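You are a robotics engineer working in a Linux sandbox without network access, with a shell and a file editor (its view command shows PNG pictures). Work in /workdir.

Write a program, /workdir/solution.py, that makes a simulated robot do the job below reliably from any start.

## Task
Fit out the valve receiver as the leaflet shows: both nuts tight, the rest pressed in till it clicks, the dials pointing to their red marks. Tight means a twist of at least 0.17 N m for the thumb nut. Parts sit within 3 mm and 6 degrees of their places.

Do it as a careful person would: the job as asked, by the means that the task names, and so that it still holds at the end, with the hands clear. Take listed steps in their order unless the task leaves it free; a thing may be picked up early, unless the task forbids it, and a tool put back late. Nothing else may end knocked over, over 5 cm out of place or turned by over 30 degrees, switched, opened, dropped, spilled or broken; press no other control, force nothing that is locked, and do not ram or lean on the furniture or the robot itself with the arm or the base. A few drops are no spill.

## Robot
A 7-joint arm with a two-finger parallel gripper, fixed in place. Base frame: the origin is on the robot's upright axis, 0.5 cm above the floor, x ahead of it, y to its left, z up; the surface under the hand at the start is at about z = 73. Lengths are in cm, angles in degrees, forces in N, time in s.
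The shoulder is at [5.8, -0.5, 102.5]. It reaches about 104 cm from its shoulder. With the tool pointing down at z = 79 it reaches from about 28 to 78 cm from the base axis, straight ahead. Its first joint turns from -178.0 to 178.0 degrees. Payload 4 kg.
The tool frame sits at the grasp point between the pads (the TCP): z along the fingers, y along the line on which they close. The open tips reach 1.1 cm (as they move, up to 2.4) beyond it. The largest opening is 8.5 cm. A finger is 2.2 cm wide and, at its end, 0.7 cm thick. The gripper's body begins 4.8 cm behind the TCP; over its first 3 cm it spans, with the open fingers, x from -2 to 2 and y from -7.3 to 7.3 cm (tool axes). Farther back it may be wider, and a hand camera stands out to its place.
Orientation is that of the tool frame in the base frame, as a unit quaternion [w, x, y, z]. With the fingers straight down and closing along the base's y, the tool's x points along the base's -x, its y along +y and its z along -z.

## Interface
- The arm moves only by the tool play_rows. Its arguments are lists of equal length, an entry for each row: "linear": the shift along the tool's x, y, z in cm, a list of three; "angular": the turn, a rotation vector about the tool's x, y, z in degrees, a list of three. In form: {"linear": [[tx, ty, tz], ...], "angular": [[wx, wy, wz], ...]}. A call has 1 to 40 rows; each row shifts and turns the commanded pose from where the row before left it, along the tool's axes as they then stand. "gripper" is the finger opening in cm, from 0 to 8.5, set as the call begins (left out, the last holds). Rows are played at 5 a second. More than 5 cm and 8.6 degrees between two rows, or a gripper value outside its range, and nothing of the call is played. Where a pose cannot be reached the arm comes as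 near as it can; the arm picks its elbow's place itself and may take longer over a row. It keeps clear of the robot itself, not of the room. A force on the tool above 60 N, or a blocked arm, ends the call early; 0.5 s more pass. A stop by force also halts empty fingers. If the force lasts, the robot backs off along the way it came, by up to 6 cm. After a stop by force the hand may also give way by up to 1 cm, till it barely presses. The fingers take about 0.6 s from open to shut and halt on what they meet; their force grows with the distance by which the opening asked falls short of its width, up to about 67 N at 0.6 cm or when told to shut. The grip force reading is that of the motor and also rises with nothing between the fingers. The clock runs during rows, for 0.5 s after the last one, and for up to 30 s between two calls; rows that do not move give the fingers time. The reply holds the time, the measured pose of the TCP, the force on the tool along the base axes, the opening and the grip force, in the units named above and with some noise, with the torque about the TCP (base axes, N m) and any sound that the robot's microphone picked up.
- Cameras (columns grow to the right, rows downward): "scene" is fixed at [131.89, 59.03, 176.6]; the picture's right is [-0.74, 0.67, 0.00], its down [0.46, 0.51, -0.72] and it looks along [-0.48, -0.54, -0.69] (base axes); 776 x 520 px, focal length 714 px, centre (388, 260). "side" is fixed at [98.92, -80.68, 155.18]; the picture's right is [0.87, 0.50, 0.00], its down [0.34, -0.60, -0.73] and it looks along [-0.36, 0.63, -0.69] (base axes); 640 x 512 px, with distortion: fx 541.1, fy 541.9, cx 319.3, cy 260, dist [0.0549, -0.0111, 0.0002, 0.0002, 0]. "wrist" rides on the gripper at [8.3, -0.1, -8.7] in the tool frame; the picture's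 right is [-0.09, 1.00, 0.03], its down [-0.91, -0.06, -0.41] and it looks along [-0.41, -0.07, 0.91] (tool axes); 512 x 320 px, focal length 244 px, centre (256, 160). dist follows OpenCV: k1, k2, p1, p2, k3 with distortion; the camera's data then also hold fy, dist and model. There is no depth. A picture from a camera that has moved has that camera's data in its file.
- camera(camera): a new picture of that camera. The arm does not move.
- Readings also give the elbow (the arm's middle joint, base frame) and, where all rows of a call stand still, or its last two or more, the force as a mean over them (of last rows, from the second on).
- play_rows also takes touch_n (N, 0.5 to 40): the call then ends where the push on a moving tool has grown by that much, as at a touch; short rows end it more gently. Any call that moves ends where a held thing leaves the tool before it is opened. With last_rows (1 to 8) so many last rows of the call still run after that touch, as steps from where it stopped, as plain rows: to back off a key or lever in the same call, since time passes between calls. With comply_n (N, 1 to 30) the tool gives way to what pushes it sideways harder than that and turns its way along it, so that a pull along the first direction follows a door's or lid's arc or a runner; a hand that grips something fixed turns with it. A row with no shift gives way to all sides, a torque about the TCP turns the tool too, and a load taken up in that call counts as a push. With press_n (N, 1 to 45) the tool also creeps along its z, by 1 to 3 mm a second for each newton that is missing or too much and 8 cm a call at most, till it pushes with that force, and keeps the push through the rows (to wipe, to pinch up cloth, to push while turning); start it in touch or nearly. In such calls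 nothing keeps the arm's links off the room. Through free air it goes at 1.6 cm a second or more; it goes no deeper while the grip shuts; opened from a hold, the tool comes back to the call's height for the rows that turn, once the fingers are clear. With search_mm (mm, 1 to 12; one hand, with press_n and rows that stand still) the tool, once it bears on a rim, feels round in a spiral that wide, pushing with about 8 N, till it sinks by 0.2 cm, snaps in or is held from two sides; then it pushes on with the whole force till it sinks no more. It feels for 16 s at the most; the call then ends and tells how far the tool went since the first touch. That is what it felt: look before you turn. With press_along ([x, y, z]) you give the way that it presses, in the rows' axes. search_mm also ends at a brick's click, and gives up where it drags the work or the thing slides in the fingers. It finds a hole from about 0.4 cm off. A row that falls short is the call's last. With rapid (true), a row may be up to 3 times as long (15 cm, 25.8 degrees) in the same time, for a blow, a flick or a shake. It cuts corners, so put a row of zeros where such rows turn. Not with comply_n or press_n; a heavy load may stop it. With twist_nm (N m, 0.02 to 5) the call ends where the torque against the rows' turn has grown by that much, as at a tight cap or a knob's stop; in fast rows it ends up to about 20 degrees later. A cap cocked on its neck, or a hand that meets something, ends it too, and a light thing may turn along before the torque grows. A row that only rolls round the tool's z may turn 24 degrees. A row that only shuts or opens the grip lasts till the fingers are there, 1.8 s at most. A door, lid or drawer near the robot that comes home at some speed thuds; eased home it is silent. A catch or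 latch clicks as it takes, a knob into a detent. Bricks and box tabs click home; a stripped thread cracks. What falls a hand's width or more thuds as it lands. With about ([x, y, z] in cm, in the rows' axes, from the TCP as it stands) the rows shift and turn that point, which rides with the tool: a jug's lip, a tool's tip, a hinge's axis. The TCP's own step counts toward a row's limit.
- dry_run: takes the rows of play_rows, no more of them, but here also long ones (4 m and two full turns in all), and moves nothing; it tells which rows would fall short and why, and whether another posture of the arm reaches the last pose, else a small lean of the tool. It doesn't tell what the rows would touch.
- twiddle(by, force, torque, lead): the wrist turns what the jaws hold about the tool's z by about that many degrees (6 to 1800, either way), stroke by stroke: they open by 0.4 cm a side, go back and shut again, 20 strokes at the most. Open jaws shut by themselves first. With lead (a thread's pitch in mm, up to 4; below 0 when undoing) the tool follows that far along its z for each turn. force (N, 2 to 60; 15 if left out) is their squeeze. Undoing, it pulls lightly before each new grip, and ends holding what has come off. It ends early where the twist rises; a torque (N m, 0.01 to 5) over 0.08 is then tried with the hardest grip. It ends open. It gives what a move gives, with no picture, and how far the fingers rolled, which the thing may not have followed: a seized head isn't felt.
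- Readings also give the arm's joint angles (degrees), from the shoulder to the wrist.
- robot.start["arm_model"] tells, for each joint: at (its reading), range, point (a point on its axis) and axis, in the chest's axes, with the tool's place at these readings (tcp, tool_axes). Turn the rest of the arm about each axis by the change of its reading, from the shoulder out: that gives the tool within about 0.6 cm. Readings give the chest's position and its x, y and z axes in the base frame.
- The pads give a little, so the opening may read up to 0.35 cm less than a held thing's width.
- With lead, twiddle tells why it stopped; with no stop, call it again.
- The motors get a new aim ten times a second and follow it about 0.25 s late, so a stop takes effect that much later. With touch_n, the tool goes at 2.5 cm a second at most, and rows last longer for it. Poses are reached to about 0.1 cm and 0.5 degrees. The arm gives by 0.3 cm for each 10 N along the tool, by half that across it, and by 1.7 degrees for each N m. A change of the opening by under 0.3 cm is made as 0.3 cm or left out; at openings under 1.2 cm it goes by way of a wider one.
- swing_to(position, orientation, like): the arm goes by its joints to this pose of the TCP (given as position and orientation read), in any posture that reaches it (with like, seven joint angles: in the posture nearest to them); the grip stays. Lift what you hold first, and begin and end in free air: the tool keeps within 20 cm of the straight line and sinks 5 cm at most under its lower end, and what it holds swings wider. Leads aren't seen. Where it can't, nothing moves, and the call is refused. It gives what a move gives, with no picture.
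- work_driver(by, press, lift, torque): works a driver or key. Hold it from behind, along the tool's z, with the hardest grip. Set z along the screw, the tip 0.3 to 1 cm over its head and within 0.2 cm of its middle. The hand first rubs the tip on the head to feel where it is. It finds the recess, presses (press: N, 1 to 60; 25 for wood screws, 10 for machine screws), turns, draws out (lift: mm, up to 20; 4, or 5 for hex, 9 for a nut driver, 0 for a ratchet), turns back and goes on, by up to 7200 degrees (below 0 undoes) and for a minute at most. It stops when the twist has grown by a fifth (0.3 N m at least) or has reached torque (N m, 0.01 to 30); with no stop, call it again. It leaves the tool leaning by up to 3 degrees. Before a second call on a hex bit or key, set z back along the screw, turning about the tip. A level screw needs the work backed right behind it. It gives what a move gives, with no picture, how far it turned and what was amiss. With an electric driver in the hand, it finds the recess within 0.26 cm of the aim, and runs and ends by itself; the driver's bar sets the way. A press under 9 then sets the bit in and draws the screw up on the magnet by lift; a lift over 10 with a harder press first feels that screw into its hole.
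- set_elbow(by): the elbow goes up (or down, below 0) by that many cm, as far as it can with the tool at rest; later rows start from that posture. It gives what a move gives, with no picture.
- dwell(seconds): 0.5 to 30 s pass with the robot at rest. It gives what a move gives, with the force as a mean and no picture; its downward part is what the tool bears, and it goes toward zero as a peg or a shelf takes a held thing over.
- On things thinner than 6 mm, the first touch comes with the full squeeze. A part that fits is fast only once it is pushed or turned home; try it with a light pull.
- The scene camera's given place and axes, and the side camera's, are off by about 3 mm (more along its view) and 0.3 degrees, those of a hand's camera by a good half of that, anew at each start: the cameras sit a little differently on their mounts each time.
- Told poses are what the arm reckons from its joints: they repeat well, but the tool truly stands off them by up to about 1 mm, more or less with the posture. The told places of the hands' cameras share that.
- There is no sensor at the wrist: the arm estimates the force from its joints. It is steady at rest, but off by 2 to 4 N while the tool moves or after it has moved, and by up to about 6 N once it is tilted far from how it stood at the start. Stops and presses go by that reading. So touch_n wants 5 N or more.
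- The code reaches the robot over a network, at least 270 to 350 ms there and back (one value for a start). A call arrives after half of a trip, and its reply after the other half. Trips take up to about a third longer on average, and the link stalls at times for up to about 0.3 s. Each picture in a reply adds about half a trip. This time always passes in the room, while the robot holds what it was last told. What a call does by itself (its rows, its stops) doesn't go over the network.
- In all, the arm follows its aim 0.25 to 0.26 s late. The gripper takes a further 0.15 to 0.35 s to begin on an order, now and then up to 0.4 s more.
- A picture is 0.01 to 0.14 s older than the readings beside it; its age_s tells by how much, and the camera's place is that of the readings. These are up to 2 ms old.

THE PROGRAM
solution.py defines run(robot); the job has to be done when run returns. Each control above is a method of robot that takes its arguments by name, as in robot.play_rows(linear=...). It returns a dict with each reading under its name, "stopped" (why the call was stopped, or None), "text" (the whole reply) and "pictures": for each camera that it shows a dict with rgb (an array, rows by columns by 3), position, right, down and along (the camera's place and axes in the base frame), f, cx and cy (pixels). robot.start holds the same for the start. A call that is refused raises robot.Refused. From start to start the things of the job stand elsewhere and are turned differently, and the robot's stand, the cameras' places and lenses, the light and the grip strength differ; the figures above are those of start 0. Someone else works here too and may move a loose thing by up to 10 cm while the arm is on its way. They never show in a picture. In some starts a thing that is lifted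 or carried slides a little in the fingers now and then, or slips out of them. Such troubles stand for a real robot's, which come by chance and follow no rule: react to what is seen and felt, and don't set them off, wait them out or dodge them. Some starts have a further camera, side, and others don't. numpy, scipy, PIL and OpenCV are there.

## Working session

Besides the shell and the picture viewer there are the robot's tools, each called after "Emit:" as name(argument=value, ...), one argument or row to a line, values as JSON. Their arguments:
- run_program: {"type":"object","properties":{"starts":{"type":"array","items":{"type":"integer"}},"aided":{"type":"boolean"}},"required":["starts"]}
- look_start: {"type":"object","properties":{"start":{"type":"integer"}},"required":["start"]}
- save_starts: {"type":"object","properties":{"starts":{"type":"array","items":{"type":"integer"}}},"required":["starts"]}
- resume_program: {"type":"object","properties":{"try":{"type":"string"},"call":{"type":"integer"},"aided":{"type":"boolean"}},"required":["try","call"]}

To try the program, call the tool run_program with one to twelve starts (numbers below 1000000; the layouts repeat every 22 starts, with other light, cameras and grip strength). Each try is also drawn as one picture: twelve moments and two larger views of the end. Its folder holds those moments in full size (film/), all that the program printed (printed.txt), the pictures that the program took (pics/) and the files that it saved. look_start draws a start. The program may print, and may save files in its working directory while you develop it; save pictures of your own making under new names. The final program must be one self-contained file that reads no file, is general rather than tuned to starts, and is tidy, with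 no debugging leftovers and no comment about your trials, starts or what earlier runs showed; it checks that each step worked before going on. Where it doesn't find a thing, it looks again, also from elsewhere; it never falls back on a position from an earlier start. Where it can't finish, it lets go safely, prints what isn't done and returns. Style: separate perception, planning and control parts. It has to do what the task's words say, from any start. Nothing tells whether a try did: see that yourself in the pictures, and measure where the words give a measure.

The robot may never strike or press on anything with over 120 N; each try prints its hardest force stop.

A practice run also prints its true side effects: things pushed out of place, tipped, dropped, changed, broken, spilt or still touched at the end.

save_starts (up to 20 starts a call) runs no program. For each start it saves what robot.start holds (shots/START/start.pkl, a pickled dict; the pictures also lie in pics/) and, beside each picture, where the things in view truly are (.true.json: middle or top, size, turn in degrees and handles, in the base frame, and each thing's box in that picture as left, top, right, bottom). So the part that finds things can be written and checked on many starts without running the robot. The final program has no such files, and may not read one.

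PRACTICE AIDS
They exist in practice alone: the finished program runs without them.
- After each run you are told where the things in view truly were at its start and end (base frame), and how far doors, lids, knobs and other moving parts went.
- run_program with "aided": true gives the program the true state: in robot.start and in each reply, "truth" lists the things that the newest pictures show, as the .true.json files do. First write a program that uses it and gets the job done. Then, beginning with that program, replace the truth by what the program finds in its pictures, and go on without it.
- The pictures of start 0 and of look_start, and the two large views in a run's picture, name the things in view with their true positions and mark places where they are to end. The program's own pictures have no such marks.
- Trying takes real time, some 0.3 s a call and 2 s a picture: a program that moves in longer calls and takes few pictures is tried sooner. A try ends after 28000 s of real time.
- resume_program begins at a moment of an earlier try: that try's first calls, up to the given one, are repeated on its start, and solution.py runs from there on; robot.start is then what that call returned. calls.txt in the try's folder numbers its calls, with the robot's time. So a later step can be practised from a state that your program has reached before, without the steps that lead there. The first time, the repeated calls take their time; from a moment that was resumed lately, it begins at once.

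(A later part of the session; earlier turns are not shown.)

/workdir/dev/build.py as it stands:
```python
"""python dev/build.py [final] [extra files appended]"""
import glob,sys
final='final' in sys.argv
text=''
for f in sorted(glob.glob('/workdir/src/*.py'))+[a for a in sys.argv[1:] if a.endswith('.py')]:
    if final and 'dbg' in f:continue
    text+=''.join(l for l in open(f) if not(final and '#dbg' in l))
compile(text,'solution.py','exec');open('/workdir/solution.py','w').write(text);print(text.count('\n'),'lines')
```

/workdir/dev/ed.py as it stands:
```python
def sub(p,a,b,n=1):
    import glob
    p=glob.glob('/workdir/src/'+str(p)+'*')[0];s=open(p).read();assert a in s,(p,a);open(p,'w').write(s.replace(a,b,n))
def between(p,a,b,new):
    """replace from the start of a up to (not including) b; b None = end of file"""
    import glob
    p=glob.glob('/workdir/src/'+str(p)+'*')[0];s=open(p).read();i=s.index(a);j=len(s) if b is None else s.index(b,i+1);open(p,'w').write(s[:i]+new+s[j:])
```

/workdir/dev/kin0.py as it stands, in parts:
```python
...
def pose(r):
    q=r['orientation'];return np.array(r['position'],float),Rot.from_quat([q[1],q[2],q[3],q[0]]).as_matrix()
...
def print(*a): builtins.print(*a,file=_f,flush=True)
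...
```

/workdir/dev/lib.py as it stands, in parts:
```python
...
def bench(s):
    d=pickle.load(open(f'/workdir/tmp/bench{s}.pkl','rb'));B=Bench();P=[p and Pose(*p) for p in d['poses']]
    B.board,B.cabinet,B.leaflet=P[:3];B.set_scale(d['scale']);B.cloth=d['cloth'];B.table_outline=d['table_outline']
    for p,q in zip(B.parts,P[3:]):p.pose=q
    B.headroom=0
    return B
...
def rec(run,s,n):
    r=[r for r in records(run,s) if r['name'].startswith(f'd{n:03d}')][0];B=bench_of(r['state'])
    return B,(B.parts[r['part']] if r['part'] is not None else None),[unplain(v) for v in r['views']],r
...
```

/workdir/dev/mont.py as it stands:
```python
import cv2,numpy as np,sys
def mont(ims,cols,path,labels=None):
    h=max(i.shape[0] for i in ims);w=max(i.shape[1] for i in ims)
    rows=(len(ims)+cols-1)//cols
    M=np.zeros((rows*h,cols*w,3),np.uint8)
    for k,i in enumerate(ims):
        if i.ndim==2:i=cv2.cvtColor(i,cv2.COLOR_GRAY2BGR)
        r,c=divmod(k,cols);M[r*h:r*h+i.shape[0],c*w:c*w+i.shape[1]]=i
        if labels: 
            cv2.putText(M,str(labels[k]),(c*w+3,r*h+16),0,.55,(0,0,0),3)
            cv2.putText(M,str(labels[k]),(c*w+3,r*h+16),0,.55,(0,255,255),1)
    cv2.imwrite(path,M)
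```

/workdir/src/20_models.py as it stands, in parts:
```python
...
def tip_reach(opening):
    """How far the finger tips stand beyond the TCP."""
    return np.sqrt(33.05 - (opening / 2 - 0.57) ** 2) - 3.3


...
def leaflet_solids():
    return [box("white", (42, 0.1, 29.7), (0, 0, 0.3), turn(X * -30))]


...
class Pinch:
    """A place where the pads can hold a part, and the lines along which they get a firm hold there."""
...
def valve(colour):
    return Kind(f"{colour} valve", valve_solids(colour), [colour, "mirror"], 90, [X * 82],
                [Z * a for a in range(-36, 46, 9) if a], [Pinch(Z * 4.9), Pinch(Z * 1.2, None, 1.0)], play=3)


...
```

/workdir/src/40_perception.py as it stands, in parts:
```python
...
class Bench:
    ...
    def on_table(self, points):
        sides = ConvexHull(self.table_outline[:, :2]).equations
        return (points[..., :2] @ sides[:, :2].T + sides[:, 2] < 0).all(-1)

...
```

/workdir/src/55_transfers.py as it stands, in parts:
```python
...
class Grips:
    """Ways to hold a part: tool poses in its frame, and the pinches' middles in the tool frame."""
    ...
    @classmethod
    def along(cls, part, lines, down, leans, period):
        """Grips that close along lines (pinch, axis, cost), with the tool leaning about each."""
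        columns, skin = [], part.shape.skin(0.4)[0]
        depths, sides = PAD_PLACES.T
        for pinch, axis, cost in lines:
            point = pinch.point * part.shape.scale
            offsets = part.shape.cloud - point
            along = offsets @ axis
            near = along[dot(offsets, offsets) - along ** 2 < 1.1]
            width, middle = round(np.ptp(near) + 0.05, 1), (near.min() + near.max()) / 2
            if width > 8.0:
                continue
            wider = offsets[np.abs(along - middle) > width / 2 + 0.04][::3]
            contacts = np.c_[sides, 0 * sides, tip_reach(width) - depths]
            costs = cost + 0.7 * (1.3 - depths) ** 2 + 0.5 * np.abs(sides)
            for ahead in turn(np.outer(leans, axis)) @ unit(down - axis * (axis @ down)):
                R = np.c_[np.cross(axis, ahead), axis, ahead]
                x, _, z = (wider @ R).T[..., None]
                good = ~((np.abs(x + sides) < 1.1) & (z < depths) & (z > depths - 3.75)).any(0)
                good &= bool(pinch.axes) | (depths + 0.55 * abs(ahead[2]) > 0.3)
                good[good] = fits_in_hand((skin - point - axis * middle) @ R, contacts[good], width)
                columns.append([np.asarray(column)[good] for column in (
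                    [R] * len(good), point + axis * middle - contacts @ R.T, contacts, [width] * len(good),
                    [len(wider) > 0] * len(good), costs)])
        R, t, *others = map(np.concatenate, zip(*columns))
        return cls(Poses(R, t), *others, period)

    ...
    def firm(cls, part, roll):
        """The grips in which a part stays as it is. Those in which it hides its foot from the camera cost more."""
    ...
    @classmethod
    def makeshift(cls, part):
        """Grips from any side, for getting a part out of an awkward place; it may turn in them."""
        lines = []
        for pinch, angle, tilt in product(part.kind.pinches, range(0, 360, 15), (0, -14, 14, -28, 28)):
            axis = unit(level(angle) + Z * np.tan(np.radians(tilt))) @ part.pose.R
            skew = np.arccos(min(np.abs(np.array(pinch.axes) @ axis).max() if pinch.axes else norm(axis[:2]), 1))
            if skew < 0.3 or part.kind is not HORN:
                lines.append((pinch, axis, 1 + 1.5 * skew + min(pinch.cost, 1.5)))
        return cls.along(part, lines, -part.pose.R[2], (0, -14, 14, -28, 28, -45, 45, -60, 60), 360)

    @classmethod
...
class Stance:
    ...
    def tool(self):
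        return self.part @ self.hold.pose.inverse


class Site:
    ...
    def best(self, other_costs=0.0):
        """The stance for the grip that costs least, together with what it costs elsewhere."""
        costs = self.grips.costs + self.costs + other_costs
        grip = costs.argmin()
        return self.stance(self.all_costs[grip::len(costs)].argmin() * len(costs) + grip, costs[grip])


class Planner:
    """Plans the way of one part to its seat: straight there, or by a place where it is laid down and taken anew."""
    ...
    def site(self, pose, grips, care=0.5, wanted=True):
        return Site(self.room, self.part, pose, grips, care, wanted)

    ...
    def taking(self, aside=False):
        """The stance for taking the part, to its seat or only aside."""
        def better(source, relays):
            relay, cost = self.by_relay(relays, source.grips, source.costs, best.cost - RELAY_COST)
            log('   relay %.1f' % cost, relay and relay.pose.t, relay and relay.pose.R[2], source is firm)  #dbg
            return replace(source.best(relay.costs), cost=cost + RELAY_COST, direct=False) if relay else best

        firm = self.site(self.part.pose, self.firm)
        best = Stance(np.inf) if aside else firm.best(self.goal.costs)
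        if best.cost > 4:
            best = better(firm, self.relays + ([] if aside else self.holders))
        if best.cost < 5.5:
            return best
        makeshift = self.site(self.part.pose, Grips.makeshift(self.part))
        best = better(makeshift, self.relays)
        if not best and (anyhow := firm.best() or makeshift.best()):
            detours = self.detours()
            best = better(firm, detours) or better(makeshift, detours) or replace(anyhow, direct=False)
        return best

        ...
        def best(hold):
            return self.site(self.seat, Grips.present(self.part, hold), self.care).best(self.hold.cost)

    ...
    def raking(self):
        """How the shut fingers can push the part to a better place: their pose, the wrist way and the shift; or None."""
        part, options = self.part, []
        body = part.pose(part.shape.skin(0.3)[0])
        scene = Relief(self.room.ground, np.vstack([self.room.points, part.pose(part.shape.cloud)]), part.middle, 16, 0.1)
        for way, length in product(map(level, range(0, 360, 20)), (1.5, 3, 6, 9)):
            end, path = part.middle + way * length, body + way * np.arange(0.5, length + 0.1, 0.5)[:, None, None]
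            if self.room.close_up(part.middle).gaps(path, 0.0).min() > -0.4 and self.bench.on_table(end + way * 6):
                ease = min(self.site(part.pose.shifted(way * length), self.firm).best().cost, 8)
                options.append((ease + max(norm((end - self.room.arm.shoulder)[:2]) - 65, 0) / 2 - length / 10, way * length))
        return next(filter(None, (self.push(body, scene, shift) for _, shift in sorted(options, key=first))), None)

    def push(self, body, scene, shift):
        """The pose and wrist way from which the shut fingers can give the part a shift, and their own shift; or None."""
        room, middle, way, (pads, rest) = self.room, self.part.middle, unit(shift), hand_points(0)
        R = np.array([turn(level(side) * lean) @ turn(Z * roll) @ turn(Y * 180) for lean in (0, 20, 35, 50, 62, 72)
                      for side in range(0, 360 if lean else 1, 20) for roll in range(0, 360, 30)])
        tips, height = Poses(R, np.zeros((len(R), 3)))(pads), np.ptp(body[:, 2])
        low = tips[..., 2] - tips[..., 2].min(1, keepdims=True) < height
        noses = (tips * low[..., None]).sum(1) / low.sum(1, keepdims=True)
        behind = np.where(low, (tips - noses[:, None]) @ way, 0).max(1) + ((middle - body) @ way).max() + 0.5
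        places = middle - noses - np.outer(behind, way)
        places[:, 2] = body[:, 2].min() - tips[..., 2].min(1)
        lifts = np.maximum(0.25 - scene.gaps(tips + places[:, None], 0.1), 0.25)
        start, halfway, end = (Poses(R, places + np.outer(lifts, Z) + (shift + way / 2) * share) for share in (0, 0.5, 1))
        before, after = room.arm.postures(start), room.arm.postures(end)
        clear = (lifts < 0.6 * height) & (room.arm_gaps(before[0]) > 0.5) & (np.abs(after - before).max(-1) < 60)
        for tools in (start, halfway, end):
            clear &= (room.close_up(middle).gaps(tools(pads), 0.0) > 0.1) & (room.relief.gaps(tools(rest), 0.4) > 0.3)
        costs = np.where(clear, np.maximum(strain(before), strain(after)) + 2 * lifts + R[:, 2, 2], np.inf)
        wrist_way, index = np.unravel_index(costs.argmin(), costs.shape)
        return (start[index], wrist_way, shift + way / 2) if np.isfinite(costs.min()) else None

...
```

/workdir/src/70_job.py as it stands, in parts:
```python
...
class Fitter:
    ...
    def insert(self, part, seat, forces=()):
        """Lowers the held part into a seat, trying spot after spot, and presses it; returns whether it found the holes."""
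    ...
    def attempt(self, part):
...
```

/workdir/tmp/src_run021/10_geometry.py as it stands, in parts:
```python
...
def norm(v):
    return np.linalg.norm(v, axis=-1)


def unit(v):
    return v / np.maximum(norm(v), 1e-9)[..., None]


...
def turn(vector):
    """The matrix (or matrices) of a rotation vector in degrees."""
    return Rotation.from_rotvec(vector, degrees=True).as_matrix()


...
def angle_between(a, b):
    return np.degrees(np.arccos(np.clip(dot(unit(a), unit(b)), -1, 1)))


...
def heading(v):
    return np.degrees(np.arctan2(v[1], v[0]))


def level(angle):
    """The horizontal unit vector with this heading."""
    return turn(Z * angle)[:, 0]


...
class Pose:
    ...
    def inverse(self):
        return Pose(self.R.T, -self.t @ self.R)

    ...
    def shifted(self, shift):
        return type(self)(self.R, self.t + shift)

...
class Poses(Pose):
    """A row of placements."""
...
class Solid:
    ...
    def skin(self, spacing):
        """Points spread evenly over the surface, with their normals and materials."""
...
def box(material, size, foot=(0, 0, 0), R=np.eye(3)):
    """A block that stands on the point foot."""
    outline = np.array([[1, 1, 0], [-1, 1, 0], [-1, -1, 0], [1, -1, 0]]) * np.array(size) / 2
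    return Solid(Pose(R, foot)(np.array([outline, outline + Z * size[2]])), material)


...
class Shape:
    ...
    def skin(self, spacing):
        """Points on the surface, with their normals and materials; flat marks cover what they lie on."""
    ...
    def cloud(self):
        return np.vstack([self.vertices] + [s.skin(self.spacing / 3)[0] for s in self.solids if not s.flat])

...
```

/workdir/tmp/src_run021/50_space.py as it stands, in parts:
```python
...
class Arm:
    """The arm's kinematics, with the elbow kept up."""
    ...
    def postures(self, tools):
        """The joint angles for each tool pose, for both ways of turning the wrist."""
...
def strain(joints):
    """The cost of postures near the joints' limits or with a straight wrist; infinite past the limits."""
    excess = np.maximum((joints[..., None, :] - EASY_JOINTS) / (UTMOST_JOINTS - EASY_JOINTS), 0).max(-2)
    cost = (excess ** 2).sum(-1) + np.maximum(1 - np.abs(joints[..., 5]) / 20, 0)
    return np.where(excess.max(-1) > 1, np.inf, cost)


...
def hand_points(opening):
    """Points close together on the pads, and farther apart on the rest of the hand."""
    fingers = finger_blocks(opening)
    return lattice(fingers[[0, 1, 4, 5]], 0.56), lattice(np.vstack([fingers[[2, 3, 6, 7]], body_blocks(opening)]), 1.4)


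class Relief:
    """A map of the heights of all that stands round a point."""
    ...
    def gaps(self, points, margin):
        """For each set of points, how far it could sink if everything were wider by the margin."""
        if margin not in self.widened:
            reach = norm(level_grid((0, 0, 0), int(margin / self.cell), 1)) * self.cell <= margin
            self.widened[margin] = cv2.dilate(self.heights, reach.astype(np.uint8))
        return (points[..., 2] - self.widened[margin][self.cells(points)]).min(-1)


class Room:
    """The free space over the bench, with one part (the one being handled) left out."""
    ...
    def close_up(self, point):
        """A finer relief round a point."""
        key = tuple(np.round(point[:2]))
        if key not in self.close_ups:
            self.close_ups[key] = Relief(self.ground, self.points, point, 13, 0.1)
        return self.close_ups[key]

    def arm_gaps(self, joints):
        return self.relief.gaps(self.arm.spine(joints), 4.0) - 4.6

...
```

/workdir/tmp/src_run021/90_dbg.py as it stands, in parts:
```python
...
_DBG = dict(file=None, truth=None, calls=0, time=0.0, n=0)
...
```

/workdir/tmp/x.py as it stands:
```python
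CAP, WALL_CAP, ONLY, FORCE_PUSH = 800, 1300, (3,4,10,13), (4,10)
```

```bash
cd /workdir/dev; cat > t6.py <<'E'
from lib import *
B,p,V,r=rec(21,51,116);arm=Arm({'chest position':r['state']['shoulder']-6*X})
room=Room(arm,B,p);a=p.pose.axis;cloud=p.pose(p.shape.cloud)
zz=float(sys.argv[1]);c=p.pose(Z*zz*B.scale);cloud=cloud[norm(cloud-c)<6][::3]
reach=heading(c-arm.shoulder)
for dh in range(-40,91,15):
 for tilt in (-50,-42,-35,-28,-14,0,14,28):
  y=unit(level(reach+90+dh)+Z*np.tan(np.radians(tilt)))
  res=[]
  for sg in (1,-1):
    for lean in range(-75,76,8):
        z=turn(y*lean)@unit(-Z+y*y[2]);R=np.c_[np.cross(sg*y,z),sg*y,z]
        if norm(c-z*33-arm.shoulder)>74.5: continue
        o=(cloud-c)@R
        for side in (-.75,0,.75):
          for depth in (.9,.6,.35,.1,-.15):
            m=(np.abs(o[:,0]+side)<1.1)&(o[:,2]<depth)&(o[:,2]>depth-3.75)
            if not m.any(): continue
            w=round(np.ptp(o[m,1]),1);mid=(o[m,1].max()+o[m,1].min())/2
            if w>8: continue
            T=Poses(R[None],(c-R@[side,-mid,tip_reach(w)-depth])[None])
            q=arm.postures(T);s=strain(q).min()
            if not np.isfinite(s): continue
            pads,body=hand_points(round(w+.45,2))
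            if room.close_up(c).gaps(T(pads),0.0)[0]<.05: continue
            res.append((depth,w,lean,sg,side,round(s,1),round(float(room.relief.gaps(T(body),.4)[0]),1),round(float(room.arm_gaps(q[0])[0]),1)))
  ok=[x for x in res if x[6]>.2 and x[7]>.5]
  if ok: print(zz,dh,tilt,'skew %.0f'%abs(90-angle_between(y,a)),'ok',max(ok),len(ok))
E
(python t6.py 1.2 > ../tmp/o1.txt; python t6.py 0.5 >> ../tmp/o1.txt) & python t6.py -0.5; wait; cat ../tmp/o1.txt
```

```text
-0.5 -25 0 skew 78 ok (-0.15, 6.0, -59, -1, 0, 0.1, 1.0, 5.2) 1
-0.5 -10 -28 skew 55 ok (0.1, 3.7, -59, -1, -0.75, 0.9, 1.0, 5.1) 2
-0.5 5 -35 skew 40 ok (-0.15, 3.0, -51, -1, -0.75, 0.1, 0.9, 6.2) 2
-0.5 5 -28 skew 44 ok (0.35, 3.3, -59, -1, -0.75, 0.3, 0.8, 4.9) 6
-0.5 5 -14 skew 48 ok (0.9, 3.7, -51, -1, -0.75, 0.6, 2.0, 8.5) 1
-0.5 20 -35 skew 29 ok (-0.15, 2.6, -43, -1, -0.75, 0.1, 1.4, 7.8) 1
-0.5 20 -28 skew 31 ok (0.1, 2.8, -43, -1, -0.75, 0.9, 1.8, 8.6) 2
-0.5 35 -42 skew 16 ok (-0.15, 2.4, -35, -1, -0.75, 0.0, 1.1, 7.9) 1
1.2 5 -28 skew 44 ok (-0.15, 4.3, -51, -1, -0.75, 0.0, 1.3, 7.0) 1
0.5 -10 -28 skew 55 ok (-0.15, 5.0, -59, -1, -0.75, 0.2, 0.8, 5.1) 1
0.5 5 -28 skew 44 ok (-0.15, 3.9, -59, -1, -0.75, 0.3, 0.7, 5.1) 2
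0.5 20 -35 skew 30 ok (-0.15, 3.0, -43, -1, -0.75, 0.0, 1.2, 7.8) 1
0.5 20 -28 skew 31 ok (-0.15, 3.1, -43, -1, -0.75, 0.1, 0.3, 8.7) 1
```

```bash
cd /workdir; cat > tmp/e3.py <<'E'
import sys;sys.path.insert(0,'dev')
from ed import *
sub(20,"[Pinch(Z * 4.9), Pinch(Z * 1.2, None, 1.0)], play=3)","\n                [Pinch(Z * 4.9), Pinch(Z * 1.2, None, 1.0), Pinch(Z * -0.4, None, np.inf)], play=3)")
sub(20,"if a], \n","if a],\n")
sub(55,'''    def along(cls, part, lines, down, leans, period):
        """Grips that close along lines (pinch, axis, cost), with the tool leaning about each."""''','''    def along(cls, part, lines, down, leans, period, breadth=1.05):
        """Grips that close along lines (pinch, axis, cost) on all that is within a breadth of them, the tool leaning about each."""''')
sub(55,"along ** 2 < 1.1]","along ** 2 < breadth ** 2]")
sub(55,"    def makeshift(cls, part):","    def makeshift(cls, part, breadth):")
sub(55,"(0, -14, 14, -28, 28, -45, 45, -60, 60), 360)","(0, -14, 14, -28, 28, -42, 42, -52, 52, -62, 62), 360, breadth)")
sub(55,'''        makeshift = self.site(self.part.pose, Grips.makeshift(self.part))
''','''        makeshift = self.site(self.part.pose, Grips.makeshift(self.part, 1.05))
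        if not (firm.best() or makeshift.best()):
            makeshift = self.site(self.part.pose, Grips.makeshift(self.part, 1.7))
''')
E
python tmp/e3.py; cd dev; cat > t6.py <<'E'
from lib import *
import lib;lib._DBG['file']=sys.stdout
for n in map(int,sys.argv[1:]):
    B,p,V,r=rec(21,51,n);arm=Arm({'chest position':r['state']['shoulder']-6*X})
    t=time.time();P=Planner(arm,B,p);T=P.taking()
    print(n,B.leaflet.inverse(p.middle),T.cost,T and (T.hold.width,T.opening,T.hold.contact,T.hold.pose.inverse(T.hold.contact),T.tool.R[2],T.back),time.time()-t)
E
python t6.py 116 117 & python t6.py 118 119; wait
```

```text
   relay inf None None True
   relay inf None None True
   relay inf None None False
   relay inf None None True
   relay inf None None False
   relay inf None None True
   relay 6.1 [40.89 39.27 76.34] [-0.77  0.63  0.02] False
   relay 6.1 [36.38 50.33 76.12] [0.51 0.86 0.02] False
116 [-28.67  12.19   1.89] 7.0837024408533935 (3.5, 4.4, array([-0.75, -0.  ,  2.23]), array([0.27, 0.46, 0.03]), array([ 0.7 ,  0.47, -0.54]), 0.0) 6.67890191078186
   relay inf None None True
118 [-28.09  12.47   1.84] 7.138128308937856 (4.4, 5.300000000000001, array([-0.75, -0.  ,  1.86]), array([ 0.76, -0.19,  0.53]), array([ 0.78,  0.47, -0.41]), 0.0) 7.9485251903533936
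   relay inf None None True
   relay inf None None False
117 [-28.66  12.23   1.74] inf Stance(cost=inf, part=<lib.Pose object at 0x7fbf73a91970>, hold=Hold(pose=<lib.Pose object at 0x7fbf73adab70>, contact=array([0.  , 0.  , 1.03]), width=3.5, cost=0.6, expected=None), wrist_way=0, opening=0.0, back=0.0, direct=True) 6.110820770263672
   relay inf None None False
   relay inf None None True
   relay 7.0 [40.88 39.4  76.03] [0.49 0.87 0.02] False
119 [-27.42  12.5    1.84] 8.01061338138073 (4.3, 4.75, array([-0.4 , -0.  ,  1.88]), array([ 0.75, -0.19,  0.5 ]), array([ 0.7 ,  0.47, -0.54]), 1.5) 6.507284641265869
```

```bash
cd /workdir; cat > tmp/e4.py <<'E'
import sys;sys.path.insert(0,'dev')
from ed import *
between(55,"    def makeshift(cls, part, breadth):","            axis = unit(level(angle)",'''    def makeshift(cls, part, loose):
        """Grips from any side, for getting a part out of an awkward place; it may turn in them, most in loose ones."""
        lines, tilts = [], range(-35, 36, 7) if loose else range(-28, 29, 14)
        for pinch, angle, tilt in product(part.kind.pinches, range(0, 360, 15), tilts):
''')
sub(55,"360, breadth)","360, 1.7 if loose else 1.05)")
sub(55,"Grips.makeshift(self.part, 1.05)","Grips.makeshift(self.part, loose=False)")
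sub(55,"Grips.makeshift(self.part, 1.7)","Grips.makeshift(self.part, loose=True)")
between(55,"        part, options = self.part, []\n","    def push(self",'''        def awkwardness(shift):
            end = part.middle + shift
            return (min(self.site(part.pose.shifted(shift), self.firm).best().cost, 8) - norm(shift) / 10
                    + max(norm((end - room.arm.shoulder)[:2]) - 65, 0) / 2
                    + sum(room.relief.gaps(end[None], margin) < -10 for margin in np.arange(4, 11, 0.5)))

        part, room, options = self.part, self.room, []
        body, as_it_lies = part.pose(part.shape.skin(0.3)[0]), awkwardness(0 * Z)
        scene = Relief(room.ground, np.vstack([room.points, part.pose(part.shape.cloud)]), part.middle, 16, 0.1)
        for way, length in product(map(level, range(0, 360, 20)), (1.5, 3, 6, 9)):
            path = body + way * np.arange(0.5, length + 0.1, 0.5)[:, None, None]
            if room.close_up(part.middle).gaps(path, 0.0).min() > -0.4 and self.bench.on_table(part.middle + way * (length + 6)):
                options.append((awkwardness(way * length), way * length))
        shifts = [shift for cost, shift in sorted(options, key=first) if cost < as_it_lies]
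        return next(filter(None, (self.push(body, scene, shift) for shift in shifts)), None)

''')
sub(20,'''    return [box("white", (42, 0.1, 29.7), (0, 0, 0.3), turn(X * -30))]''','''    return [box("white", (42, 0.1, 29.7), (0, 0, 0.3), turn(X * -30))]''')
E
python tmp/e4.py; cd dev; cat >> t6.py <<'E'
    t=time.time();r=P.raking();print('rake',r and r[2]@B.leaflet.R,time.time()-t)
E
(python t6.py 116 117 & python t6.py 118 119; wait) | grep -v relay | cut -c1-250; cat resume.py
```

```text
116 [-28.67  12.19   1.89] 7.0837024408533935 (3.5, 4.4, array([-0.75, -0.  ,  2.23]), array([0.27, 0.46, 0.03]), array([ 0.7 ,  0.47, -0.54]), 0.0) 6.473446846008301
rake None 5.3921685218811035
118 [-28.09  12.47   1.84] 7.138128308937856 (4.4, 5.300000000000001, array([-0.75, -0.  ,  1.86]), array([ 0.76, -0.19,  0.53]), array([ 0.78,  0.47, -0.41]), 0.0) 7.688582420349121
rake None 5.470463514328003
117 [-28.66  12.23   1.74] inf Stance(cost=inf, part=<lib.Pose object at 0x7f8ae9c62ff0>, hold=Hold(pose=<lib.Pose object at 0x7f8ae9c62930>, contact=array([0.  , 0.  , 1.03]), width=3.5, cost=0.6, expected=None), wrist_way=0, opening=0.0, back=0.0, 
rake None 4.828958511352539
119 [-27.42  12.5    1.84] 8.01061338138073 (4.3, 4.75, array([-0.4 , -0.  ,  1.88]), array([ 0.75, -0.19,  0.5 ]), array([ 0.7 ,  0.47, -0.54]), 1.5) 5.95182991027832
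rake None 5.167351007461548
"""python dev/resume.py RUN_S:n exp.py -> solution.py that restores the state of record n and calls experiment(fitter, part)"""
import sys,re,pickle,base64,subprocess
r,n=sys.argv[1].split(':');run,s=map(int,r.split('_'));D=f'/workdir/runs/{run:03d}_start{s}/'
f=open(D+'views.pkl','rb')
while True:
    rec=pickle.load(f)
    if rec['name'].startswith(f'd{int(n):03d}'):break
for l in open(D+'log.txt'):
    if l.startswith(rec['name']):break
    m=re.match(r'   \. \d+ ([\d.]+) ',l)
    if m:t=m.group(1)
call=[l for l in open(D+'calls.txt') if l.split()[1]==t and 'camera' not in l][0]
data=base64.b64encode(pickle.dumps(dict(state=rec['state'],part=rec['part'],tool=rec['views'][-1]['tool'],held=any(k in rec['name'] for k in ('seat','lifted','stuck','noclick'))))).decode()
open('/workdir/tmp/resume_x.py','w').write(f'''
import base64
_REC = pickle.loads(base64.b64decode("{data}"))
def run(robot):
    d=_REC['state'];fitter=Fitter(Spy(robot));B=fitter.bench;hand=fitter.hand
    P=[p and Pose(*p) for p in d['poses']]
    B.board,B.cabinet,B.leaflet=P[:3];B.set_scale(d['scale']);B.cloth=d['cloth'];B.table_outline=d['table_outline'];B.headroom=0
    for p,q,s in zip(B.parts,P[3:],d['seats']):
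        p.pose=q;p.seated=bool(s);p.done=p.home=p.seated
        if q:p.last_seen=p.middle
    hand.mount=Mount(*[Pose(*m) for m in d['mount']])
    part=B.parts[_REC['part']] if _REC['part'] is not None else None
    if part:part.done=part.home=False
    if _REC['held']:
        pose=Pose(*_REC['tool']).inverse@part.pose
        contact=min((pose(p.point*B.scale) for p in part.kind.pinches),key=lambda c:norm(c-Z))
        hand.part,hand.hold=part,Hold(pose,contact,hand.opening+0.1,0,pose)
    try:experiment(fitter,part)
    except Capped:print('CAPPED')
'''+open(sys.argv[2]).read())
subprocess.run(['python','/workdir/dev/build.py','/workdir/tmp/resume_x.py']);print(rec['name'],'try',f'{run:03d}_start{s}','call',call)
```

```bash
cd /workdir; cat > tmp/e5.py <<'E'
import sys;sys.path.insert(0,'dev')
from ed import *
sub(55,'''                lines.append((pinch, axis, 1 + 1.5 * skew + min(pinch.cost, 1.5)))
''','''                lines.append((pinch, axis, 1 + 1.5 * skew + min(pinch.cost, 1.5)))
        lines += [(replace(pinch, point=pinch.point + 0.4 * part.pose.R[2]), axis, cost + 2) for pinch, axis, cost in lines if loose]
''')
E
python tmp/e5.py; cd dev; sed -i '$d' t6.py; (python t6.py 116 117 & python t6.py 118 120; wait) | grep -v relay | cut -c1-250; cd ..; cat > tmp/exp.py <<'E'
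def experiment(fitter, part):
    global CAP
    CAP = 2700
    while not part.done and part.effort < 12:
        fitter.attempt(part)
    print('done', part.done)
E
python dev/resume.py 21_51:116 tmp/exp.py; python dev/lint.py
```

```text
116 [-28.67  12.19   1.89] 7.0837024408533935 (3.5, 4.4, array([-0.75, -0.  ,  2.23]), array([0.27, 0.46, 0.03]), array([ 0.7 ,  0.47, -0.54]), 0.0) 6.096453428268433
118 [-28.09  12.47   1.84] 7.138128308937856 (4.4, 5.300000000000001, array([-0.75, -0.  ,  1.86]), array([ 0.76, -0.19,  0.53]), array([ 0.78,  0.47, -0.41]), 0.0) 7.264427423477173
120 [-25.46  12.08   1.88] inf Stance(cost=inf, part=<lib.Pose object at 0x7f4ce9b53c50>, hold=Hold(pose=<lib.Pose object at 0x7f4ce9bc27b0>, contact=array([0.  , 0.  , 1.03]), width=3.5, cost=0.6, expected=None), wrist_way=0, opening=0.0, back=0.0, 
117 [-28.66  12.23   1.74] 8.44441616756609 (4.1, 5.9, array([-0.75, -0.  ,  2.16]), array([ 0.87, -0.15,  0.13]), array([ 0.7 ,  0.47, -0.54]), 0.0) 11.973831176757812
2879 lines
d116_inspect_silvervalve try 021_start51 call 885 2072.0 s play_rows

unused import os
odd attrs {'loads', 'process_time', 'print', 'format_exc', 'time', 'swing_to', 'equations', 'b64decode', 'play_rows', 'query'}
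long lines [1600, 1650, 1651, 1971, 2757, 2769, 2783, 2786, 2793, 2798, 2803, 2806, 2811, 2824, 2844, 2848, 2852, 2857]
```

```bash
cd /workdir; echo "CAP, ONLY = 1000, (9, 11, 12)" > tmp/x.py; python dev/build.py tmp/x.py
```

```text
2855 lines
```

Emit:
run_program(
  starts=[51,37,28],
  aided=true,
)

```text
start 51: the program ran to its end; ended at 538 s after 228 calls; force stops 0; side effects: none; picture: runs/023_start51/film.png
truly, at the start (base frame, cm): receiver cabinet middle [49.6, 18.9, 78.3], turned 39.0 degrees; iron transformer middle [65.9, -10.1, 76.8], turned 90.0 degrees; red valve middle [64.2, 37.7, 76.4], turned -55.0 degrees; gold valve middle [59.7, 40.5, 76.4], turned -4.0 degrees; silver valve middle [87.4, 49.9, 75.6], turned -6.0 degrees; green tuning coil middle [62.2, 51.4, 78.5], turned -89.0 degrees; orange tuning coil middle [49.5, 46.0, 75.2], turned 52.0 degrees; plug-in condenser middle [66.8, 58.0, 74.6], turned 14.0 degrees; plug-in condenser middle [63.8, 45.4, 75.4], turned -153.0 degrees; tuning dial middle [54.8, 1.4, 75.8], turned 138.0 degrees; tuning dial middle [53.6, -6.8, 75.8], turned 66.0 degrees; pilot light middle [48.3, 55.1, 74.7], turned -149.0 degrees; thumb nut middle [71.1, 14.5, 75.6], turned 137.0 degrees; thumb nut middle [76.8, -5.0, 74.8], turned -109.0 degrees; loudspeaker horn middle [63.5, -3.2, 77.9], turned -89.0 degrees; teal project board middle [62.5, 20.9, 76.4], turned -89.0 degrees
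truly, at the end (base frame, cm): receiver cabinet middle [49.5, 18.9, 78.3], turned 39.0 degrees; iron transformer middle [65.9, -10.1, 76.8], turned 90.0 degrees; red valve middle [42.0, 19.3, 84.1], turned -51.0 degrees; gold valve middle [59.7, 40.5, 76.4], turned -4.0 degrees; silver valve middle [50.3, 26.1, 84.5], turned 129.0 degrees; green tuning coil middle [36.9, 16.3, 83.3], turned 39.0 degrees; orange tuning coil middle [49.5, 46.0, 75.2], turned 52.0 degrees; plug-in condenser middle [66.8, 58.0, 74.6], turned 14.0 degrees; plug-in condenser middle [63.8, 45.4, 75.4], turned -153.0 degrees; tuning dial middle [54.8, 1.4, 75.8], turned 138.0 degrees; tuning dial middle [53.6, -6.7, 75.8], turned 66.0 degrees; pilot light middle [48.3, 55.1, 74.7], turned -149.0 degrees; thumb nut middle [71.1, 14.5, 75.6], turned 137.0 degrees; thumb nut middle [76.8, -5.0, 74.8], turned -109.0 degrees; loudspeaker horn middle [63.5, -3.2, 77.9], turned -89.0 degrees; teal project board middle [62.5, 21.0, 76.4], turned -89.0 degrees

start 37: the program ran to its end; ended at 403 s after 177 calls; force stops 0; side effects: none; picture: runs/023_start37/film.png
truly, at the start (base frame, cm): receiver cabinet middle [61.1, 28.8, 78.1], turned 21.0 degrees; iron transformer middle [38.0, 47.8, 76.6], turned -44.0 degrees; red valve middle [69.1, -1.9, 76.2], turned 58.0 degrees; gold valve middle [67.8, 4.3, 78.8], turned -51.0 degrees; silver valve middle [63.8, 7.6, 78.8], turned 43.0 degrees; green tuning coil middle [76.0, 4.5, 78.3], turned -52.0 degrees; orange tuning coil middle [70.6, 7.7, 75.4], turned -51.0 degrees; plug-in condenser middle [75.9, 10.1, 75.3], turned -73.0 degrees; plug-in condenser middle [80.0, 21.6, 74.6], turned -22.0 degrees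; tuning dial middle [52.4, 45.3, 75.7], turned -176.0 degrees; tuning dial middle [37.3, 61.2, 75.0], turned -165.0 degrees; pilot light middle [83.5, 10.3, 75.4], turned 8.0 degrees; thumb nut middle [50.9, 50.5, 75.5], turned 27.0 degrees; thumb nut middle [46.5, 53.6, 75.5], turned -91.0 degrees; loudspeaker horn middle [39.4, 39.0, 80.0], turned -141.0 degrees; receiver leaflet middle [41.1, 11.9, 87.2], turned 130.0 degrees
truly, at the end (base frame, cm): receiver cabinet middle [61.0, 29.0, 78.1], turned 21.0 degrees; iron transformer middle [38.0, 47.8, 76.6], turned -44.0 degrees; red valve middle [54.6, 31.5, 84.0], turned -69.0 degrees; gold valve middle [67.8, 4.3, 78.8], turned -51.0 degrees; silver valve middle [64.1, 35.1, 84.0], turned 111.0 degrees; green tuning coil middle [49.0, 30.4, 83.5], turned 21.0 degrees; orange tuning coil middle [70.6, 7.7, 75.4], turned -51.0 degrees; plug-in condenser middle [75.9, 10.1, 75.3], turned -73.0 degrees; plug-in condenser middle [80.0, 21.6, 74.6], turned -22.0 degrees; tuning dial middle [52.4, 45.3, 75.7], turned -176.0 degrees; tuning dial middle [37.3, 61.2, 75.0], turned -165.0 degrees; pilot light middle [83.5, 10.4, 75.4], turned 8.0 degrees; thumb nut middle [50.9, 50.5, 75.5], turned 27.0 degrees; thumb nut middle [46.5, 53.6, 75.5], turned -91.0 degrees; loudspeaker horn middle [39.4, 39.0, 80.0], turned -141.0 degrees; teal project board middle [57.6, 27.2, 76.3], turned 129.0 degrees

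start 28: the program ran to its end; ended at 401 s after 181 calls; force stops 0; side effects: none; picture: runs/023_start28/film.png
truly, at the start (base frame, cm): receiver cabinet middle [45.2, 47.0, 78.2], turned 136.0 degrees; iron transformer middle [20.8, 61.7, 76.8], turned 150.0 degrees; red valve middle [58.1, 31.4, 78.9], turned 36.0 degrees; gold valve middle [58.2, 9.3, 75.6], turned -143.0 degrees; silver valve middle [52.4, 27.0, 78.9], turned -129.0 degrees; green tuning coil middle [65.1, 24.2, 78.4], turned 138.0 degrees; orange tuning coil middle [69.9, 19.3, 75.1], turned -129.0 degrees; plug-in condenser middle [52.9, 22.2, 75.5], turned -10.0 degrees; plug-in condenser middle [74.0, 32.3, 75.2], turned 129.0 degrees; tuning dial middle [34.8, 61.6, 75.8], turned 150.0 degrees; tuning dial middle [15.9, 76.9, 75.1], turned -150.0 degrees; pilot light middle [62.1, 35.4, 76.6], turned 130.0 degrees; thumb nut middle [29.8, 44.6, 75.6], turned 116.0 degrees; thumb nut middle [27.9, 60.5, 75.6], turned -149.0 degrees; loudspeaker horn middle [23.8, 52.9, 80.1], turned -132.0 degrees; receiver leaflet middle [28.3, 27.3, 87.3], turned 138.0 degrees
truly, at the end (base frame, cm): receiver cabinet middle [45.3, 47.0, 78.2], turned 136.0 degrees; iron transformer middle [20.8, 61.7, 76.8], turned 150.0 degrees; red valve middle [45.7, 40.2, 84.1], turned 46.0 degrees; gold valve middle [58.2, 9.3, 75.6], turned -143.0 degrees; silver valve middle [38.4, 47.1, 84.1], turned 136.0 degrees; green tuning coil middle [49.2, 35.6, 83.6], turned 137.0 degrees; orange tuning coil middle [69.9, 19.3, 75.1], turned -129.0 degrees; plug-in condenser middle [52.9, 22.3, 75.5], turned -10.0 degrees; plug-in condenser middle [74.0, 32.3, 75.2], turned 130.0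 degrees; tuning dial middle [34.8, 61.6, 75.8], turned 150.0 degrees; tuning dial middle [15.9, 76.9, 75.1], turned -150.0 degrees; pilot light middle [62.2, 35.4, 76.6], turned 130.0 degrees; thumb nut middle [29.8, 44.7, 75.6], turned 116.0 degrees; thumb nut middle [27.9, 60.5, 75.6], turned -149.0 degrees; loudspeaker horn middle [23.8, 52.9, 80.1], turned -132.0 degrees; receiver leaflet middle [28.3, 27.3, 87.3], turned 138.0 degrees
```

```bash
cd /workdir; for s in 51 37 28; do python dev/brief.py 023_$s; done 2>&1 | cut -c1-220; grep -h "^poke\|^seen\|CRASH" runs/023_*/log.txt | cut -c1-150
```

```text
green coil#1 c47 t58: d002 q0.73; direct 0.4/24; S0.3/23; P1; CLICK30; d007
red valve#1 c77 t146: d008 q0.77; relay 2.9/23; L0.1;
red valve#2 c102 t214: d011 q0.77; direct 1.4/46; S0.8/38; REFUSED; P1; CLICK; d016
silver valve#1 c144 t311: d017 q0.74; relay 8.3/57; TROUBLE the fingers did not get hold of it;
silver valve#2 c164 t370: d019 q1.03; relay 8.3/57; L0.4;
silver valve#3 c191 t450: d022 q0.90; direct 1.3/52; S0.5/32; P1; CLICK20; d027
Traceback (most recent call last):
  File "/workdir/dev/brief.py", line 39, in <module>
    elif l.startswith('CLICK'): out[-1]+=f' CLICK{force};';force=''
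                                                  ^^^^^
NameError: name 'force' is not defined
green coil#1 c47 t58: d002 q0.82; direct 0.0/0; S0.0/2; P1; CLICK20; d007
red valve#1 c77 t136: d008 q0.83; relay 2.7/40; L0.4;
red valve#2 c99 t204: d011 q0.90; direct 1.3/52; S0.6/32; P1; P1; CLICK30; d017
silver valve#1 c141 t294: d018 q0.78; direct 0.6/12; S0.5/11; P1; P1; P1; CLICK30; d025
poke [0. 0. 0.] [-0.01 -0.03 -0.67] [-0.01 -0.03 -0.67] elev 64
poke [0. 0. 0.] [-0.09  0.09  0.13] [-0.09  0.06  0.12] elev 40
seen [-0.09  0.09  0.07]
poke [-0.11 -0.05  0.  ] [-0.03 -0.1  -0.13] [-0.03 -0.1  -0.13] elev 40
poke [0. 0. 0.] [0.15 0.12 0.13] [0.16 0.14 0.12] elev 55
seen [0.09 0.28 0.08]
poke [-0.18 -0.07  0.  ] [-0.09  0.07  0.12] [-0.07  0.09  0.11] elev 55
seen [-0.14  0.25  0.08]
poke [-0.07 -0.22  0.  ] [-0.05 -0.19  0.1 ] [ 0.03 -0.12 -0.37] elev 55
poke [0. 0. 0.] [-0.07  0.04 -0.01] [-0.12  0.03 -0.01] elev 64
seen [-0.06 -0.15  0.03]
poke [ 0.13 -0.01  0.  ] [ 0.18 -0.06  0.02] [ 0.02 -0.04 -0.96] elev 64
poke [0. 0. 0.] [ 0.01 -0.05 -0.07] [-0.   -0.07 -1.07] elev 71
poke [0. 0. 0.] [ 0.01 -0.02  0.13] [0.1  0.04 0.11] elev 34
seen [0.11 0.   0.16]
poke [-0.22  0.    0.  ] [-0.14  0.08  0.11] [-0.1   0.1  -0.81] elev 34
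poke [0. 0. 0.] [-0.06  0.01 -0.74] [-0.06  0.01 -0.74] elev 46
poke [0. 0. 0.] [-0.17 -0.07  0.06] [-0.1  -0.04 -0.85] elev 34
poke [0. 0. 0.] [-0.03 -0.01  0.17] [-0.07 -0.09 -0.41] elev 38
```

```bash
cd /workdir; sed -i "s/^\(.*\)for l in open/\1for l in open/" dev/brief.py; sed -i "1i force=''" dev/brief.py; head -3 dev/brief.py; rm -rf tmp/src_run024; cp -r src tmp/src_run024; python dev/build.py; python dev/lint.py | cut -c1-200
```

```text
force=''
import sys,re
# usage: brief.py RUN_START [regex] ; one line per attempt
2854 lines
unused import os
odd attrs {'equations', 'query', 'play_rows', 'time', 'print', 'process_time', 'format_exc', 'swing_to'}
long lines [1600, 1650, 1651, 1971, 2757, 2769, 2783, 2786, 2793, 2798, 2803, 2806, 2811, 2824, 2844, 2848, 2852]
```

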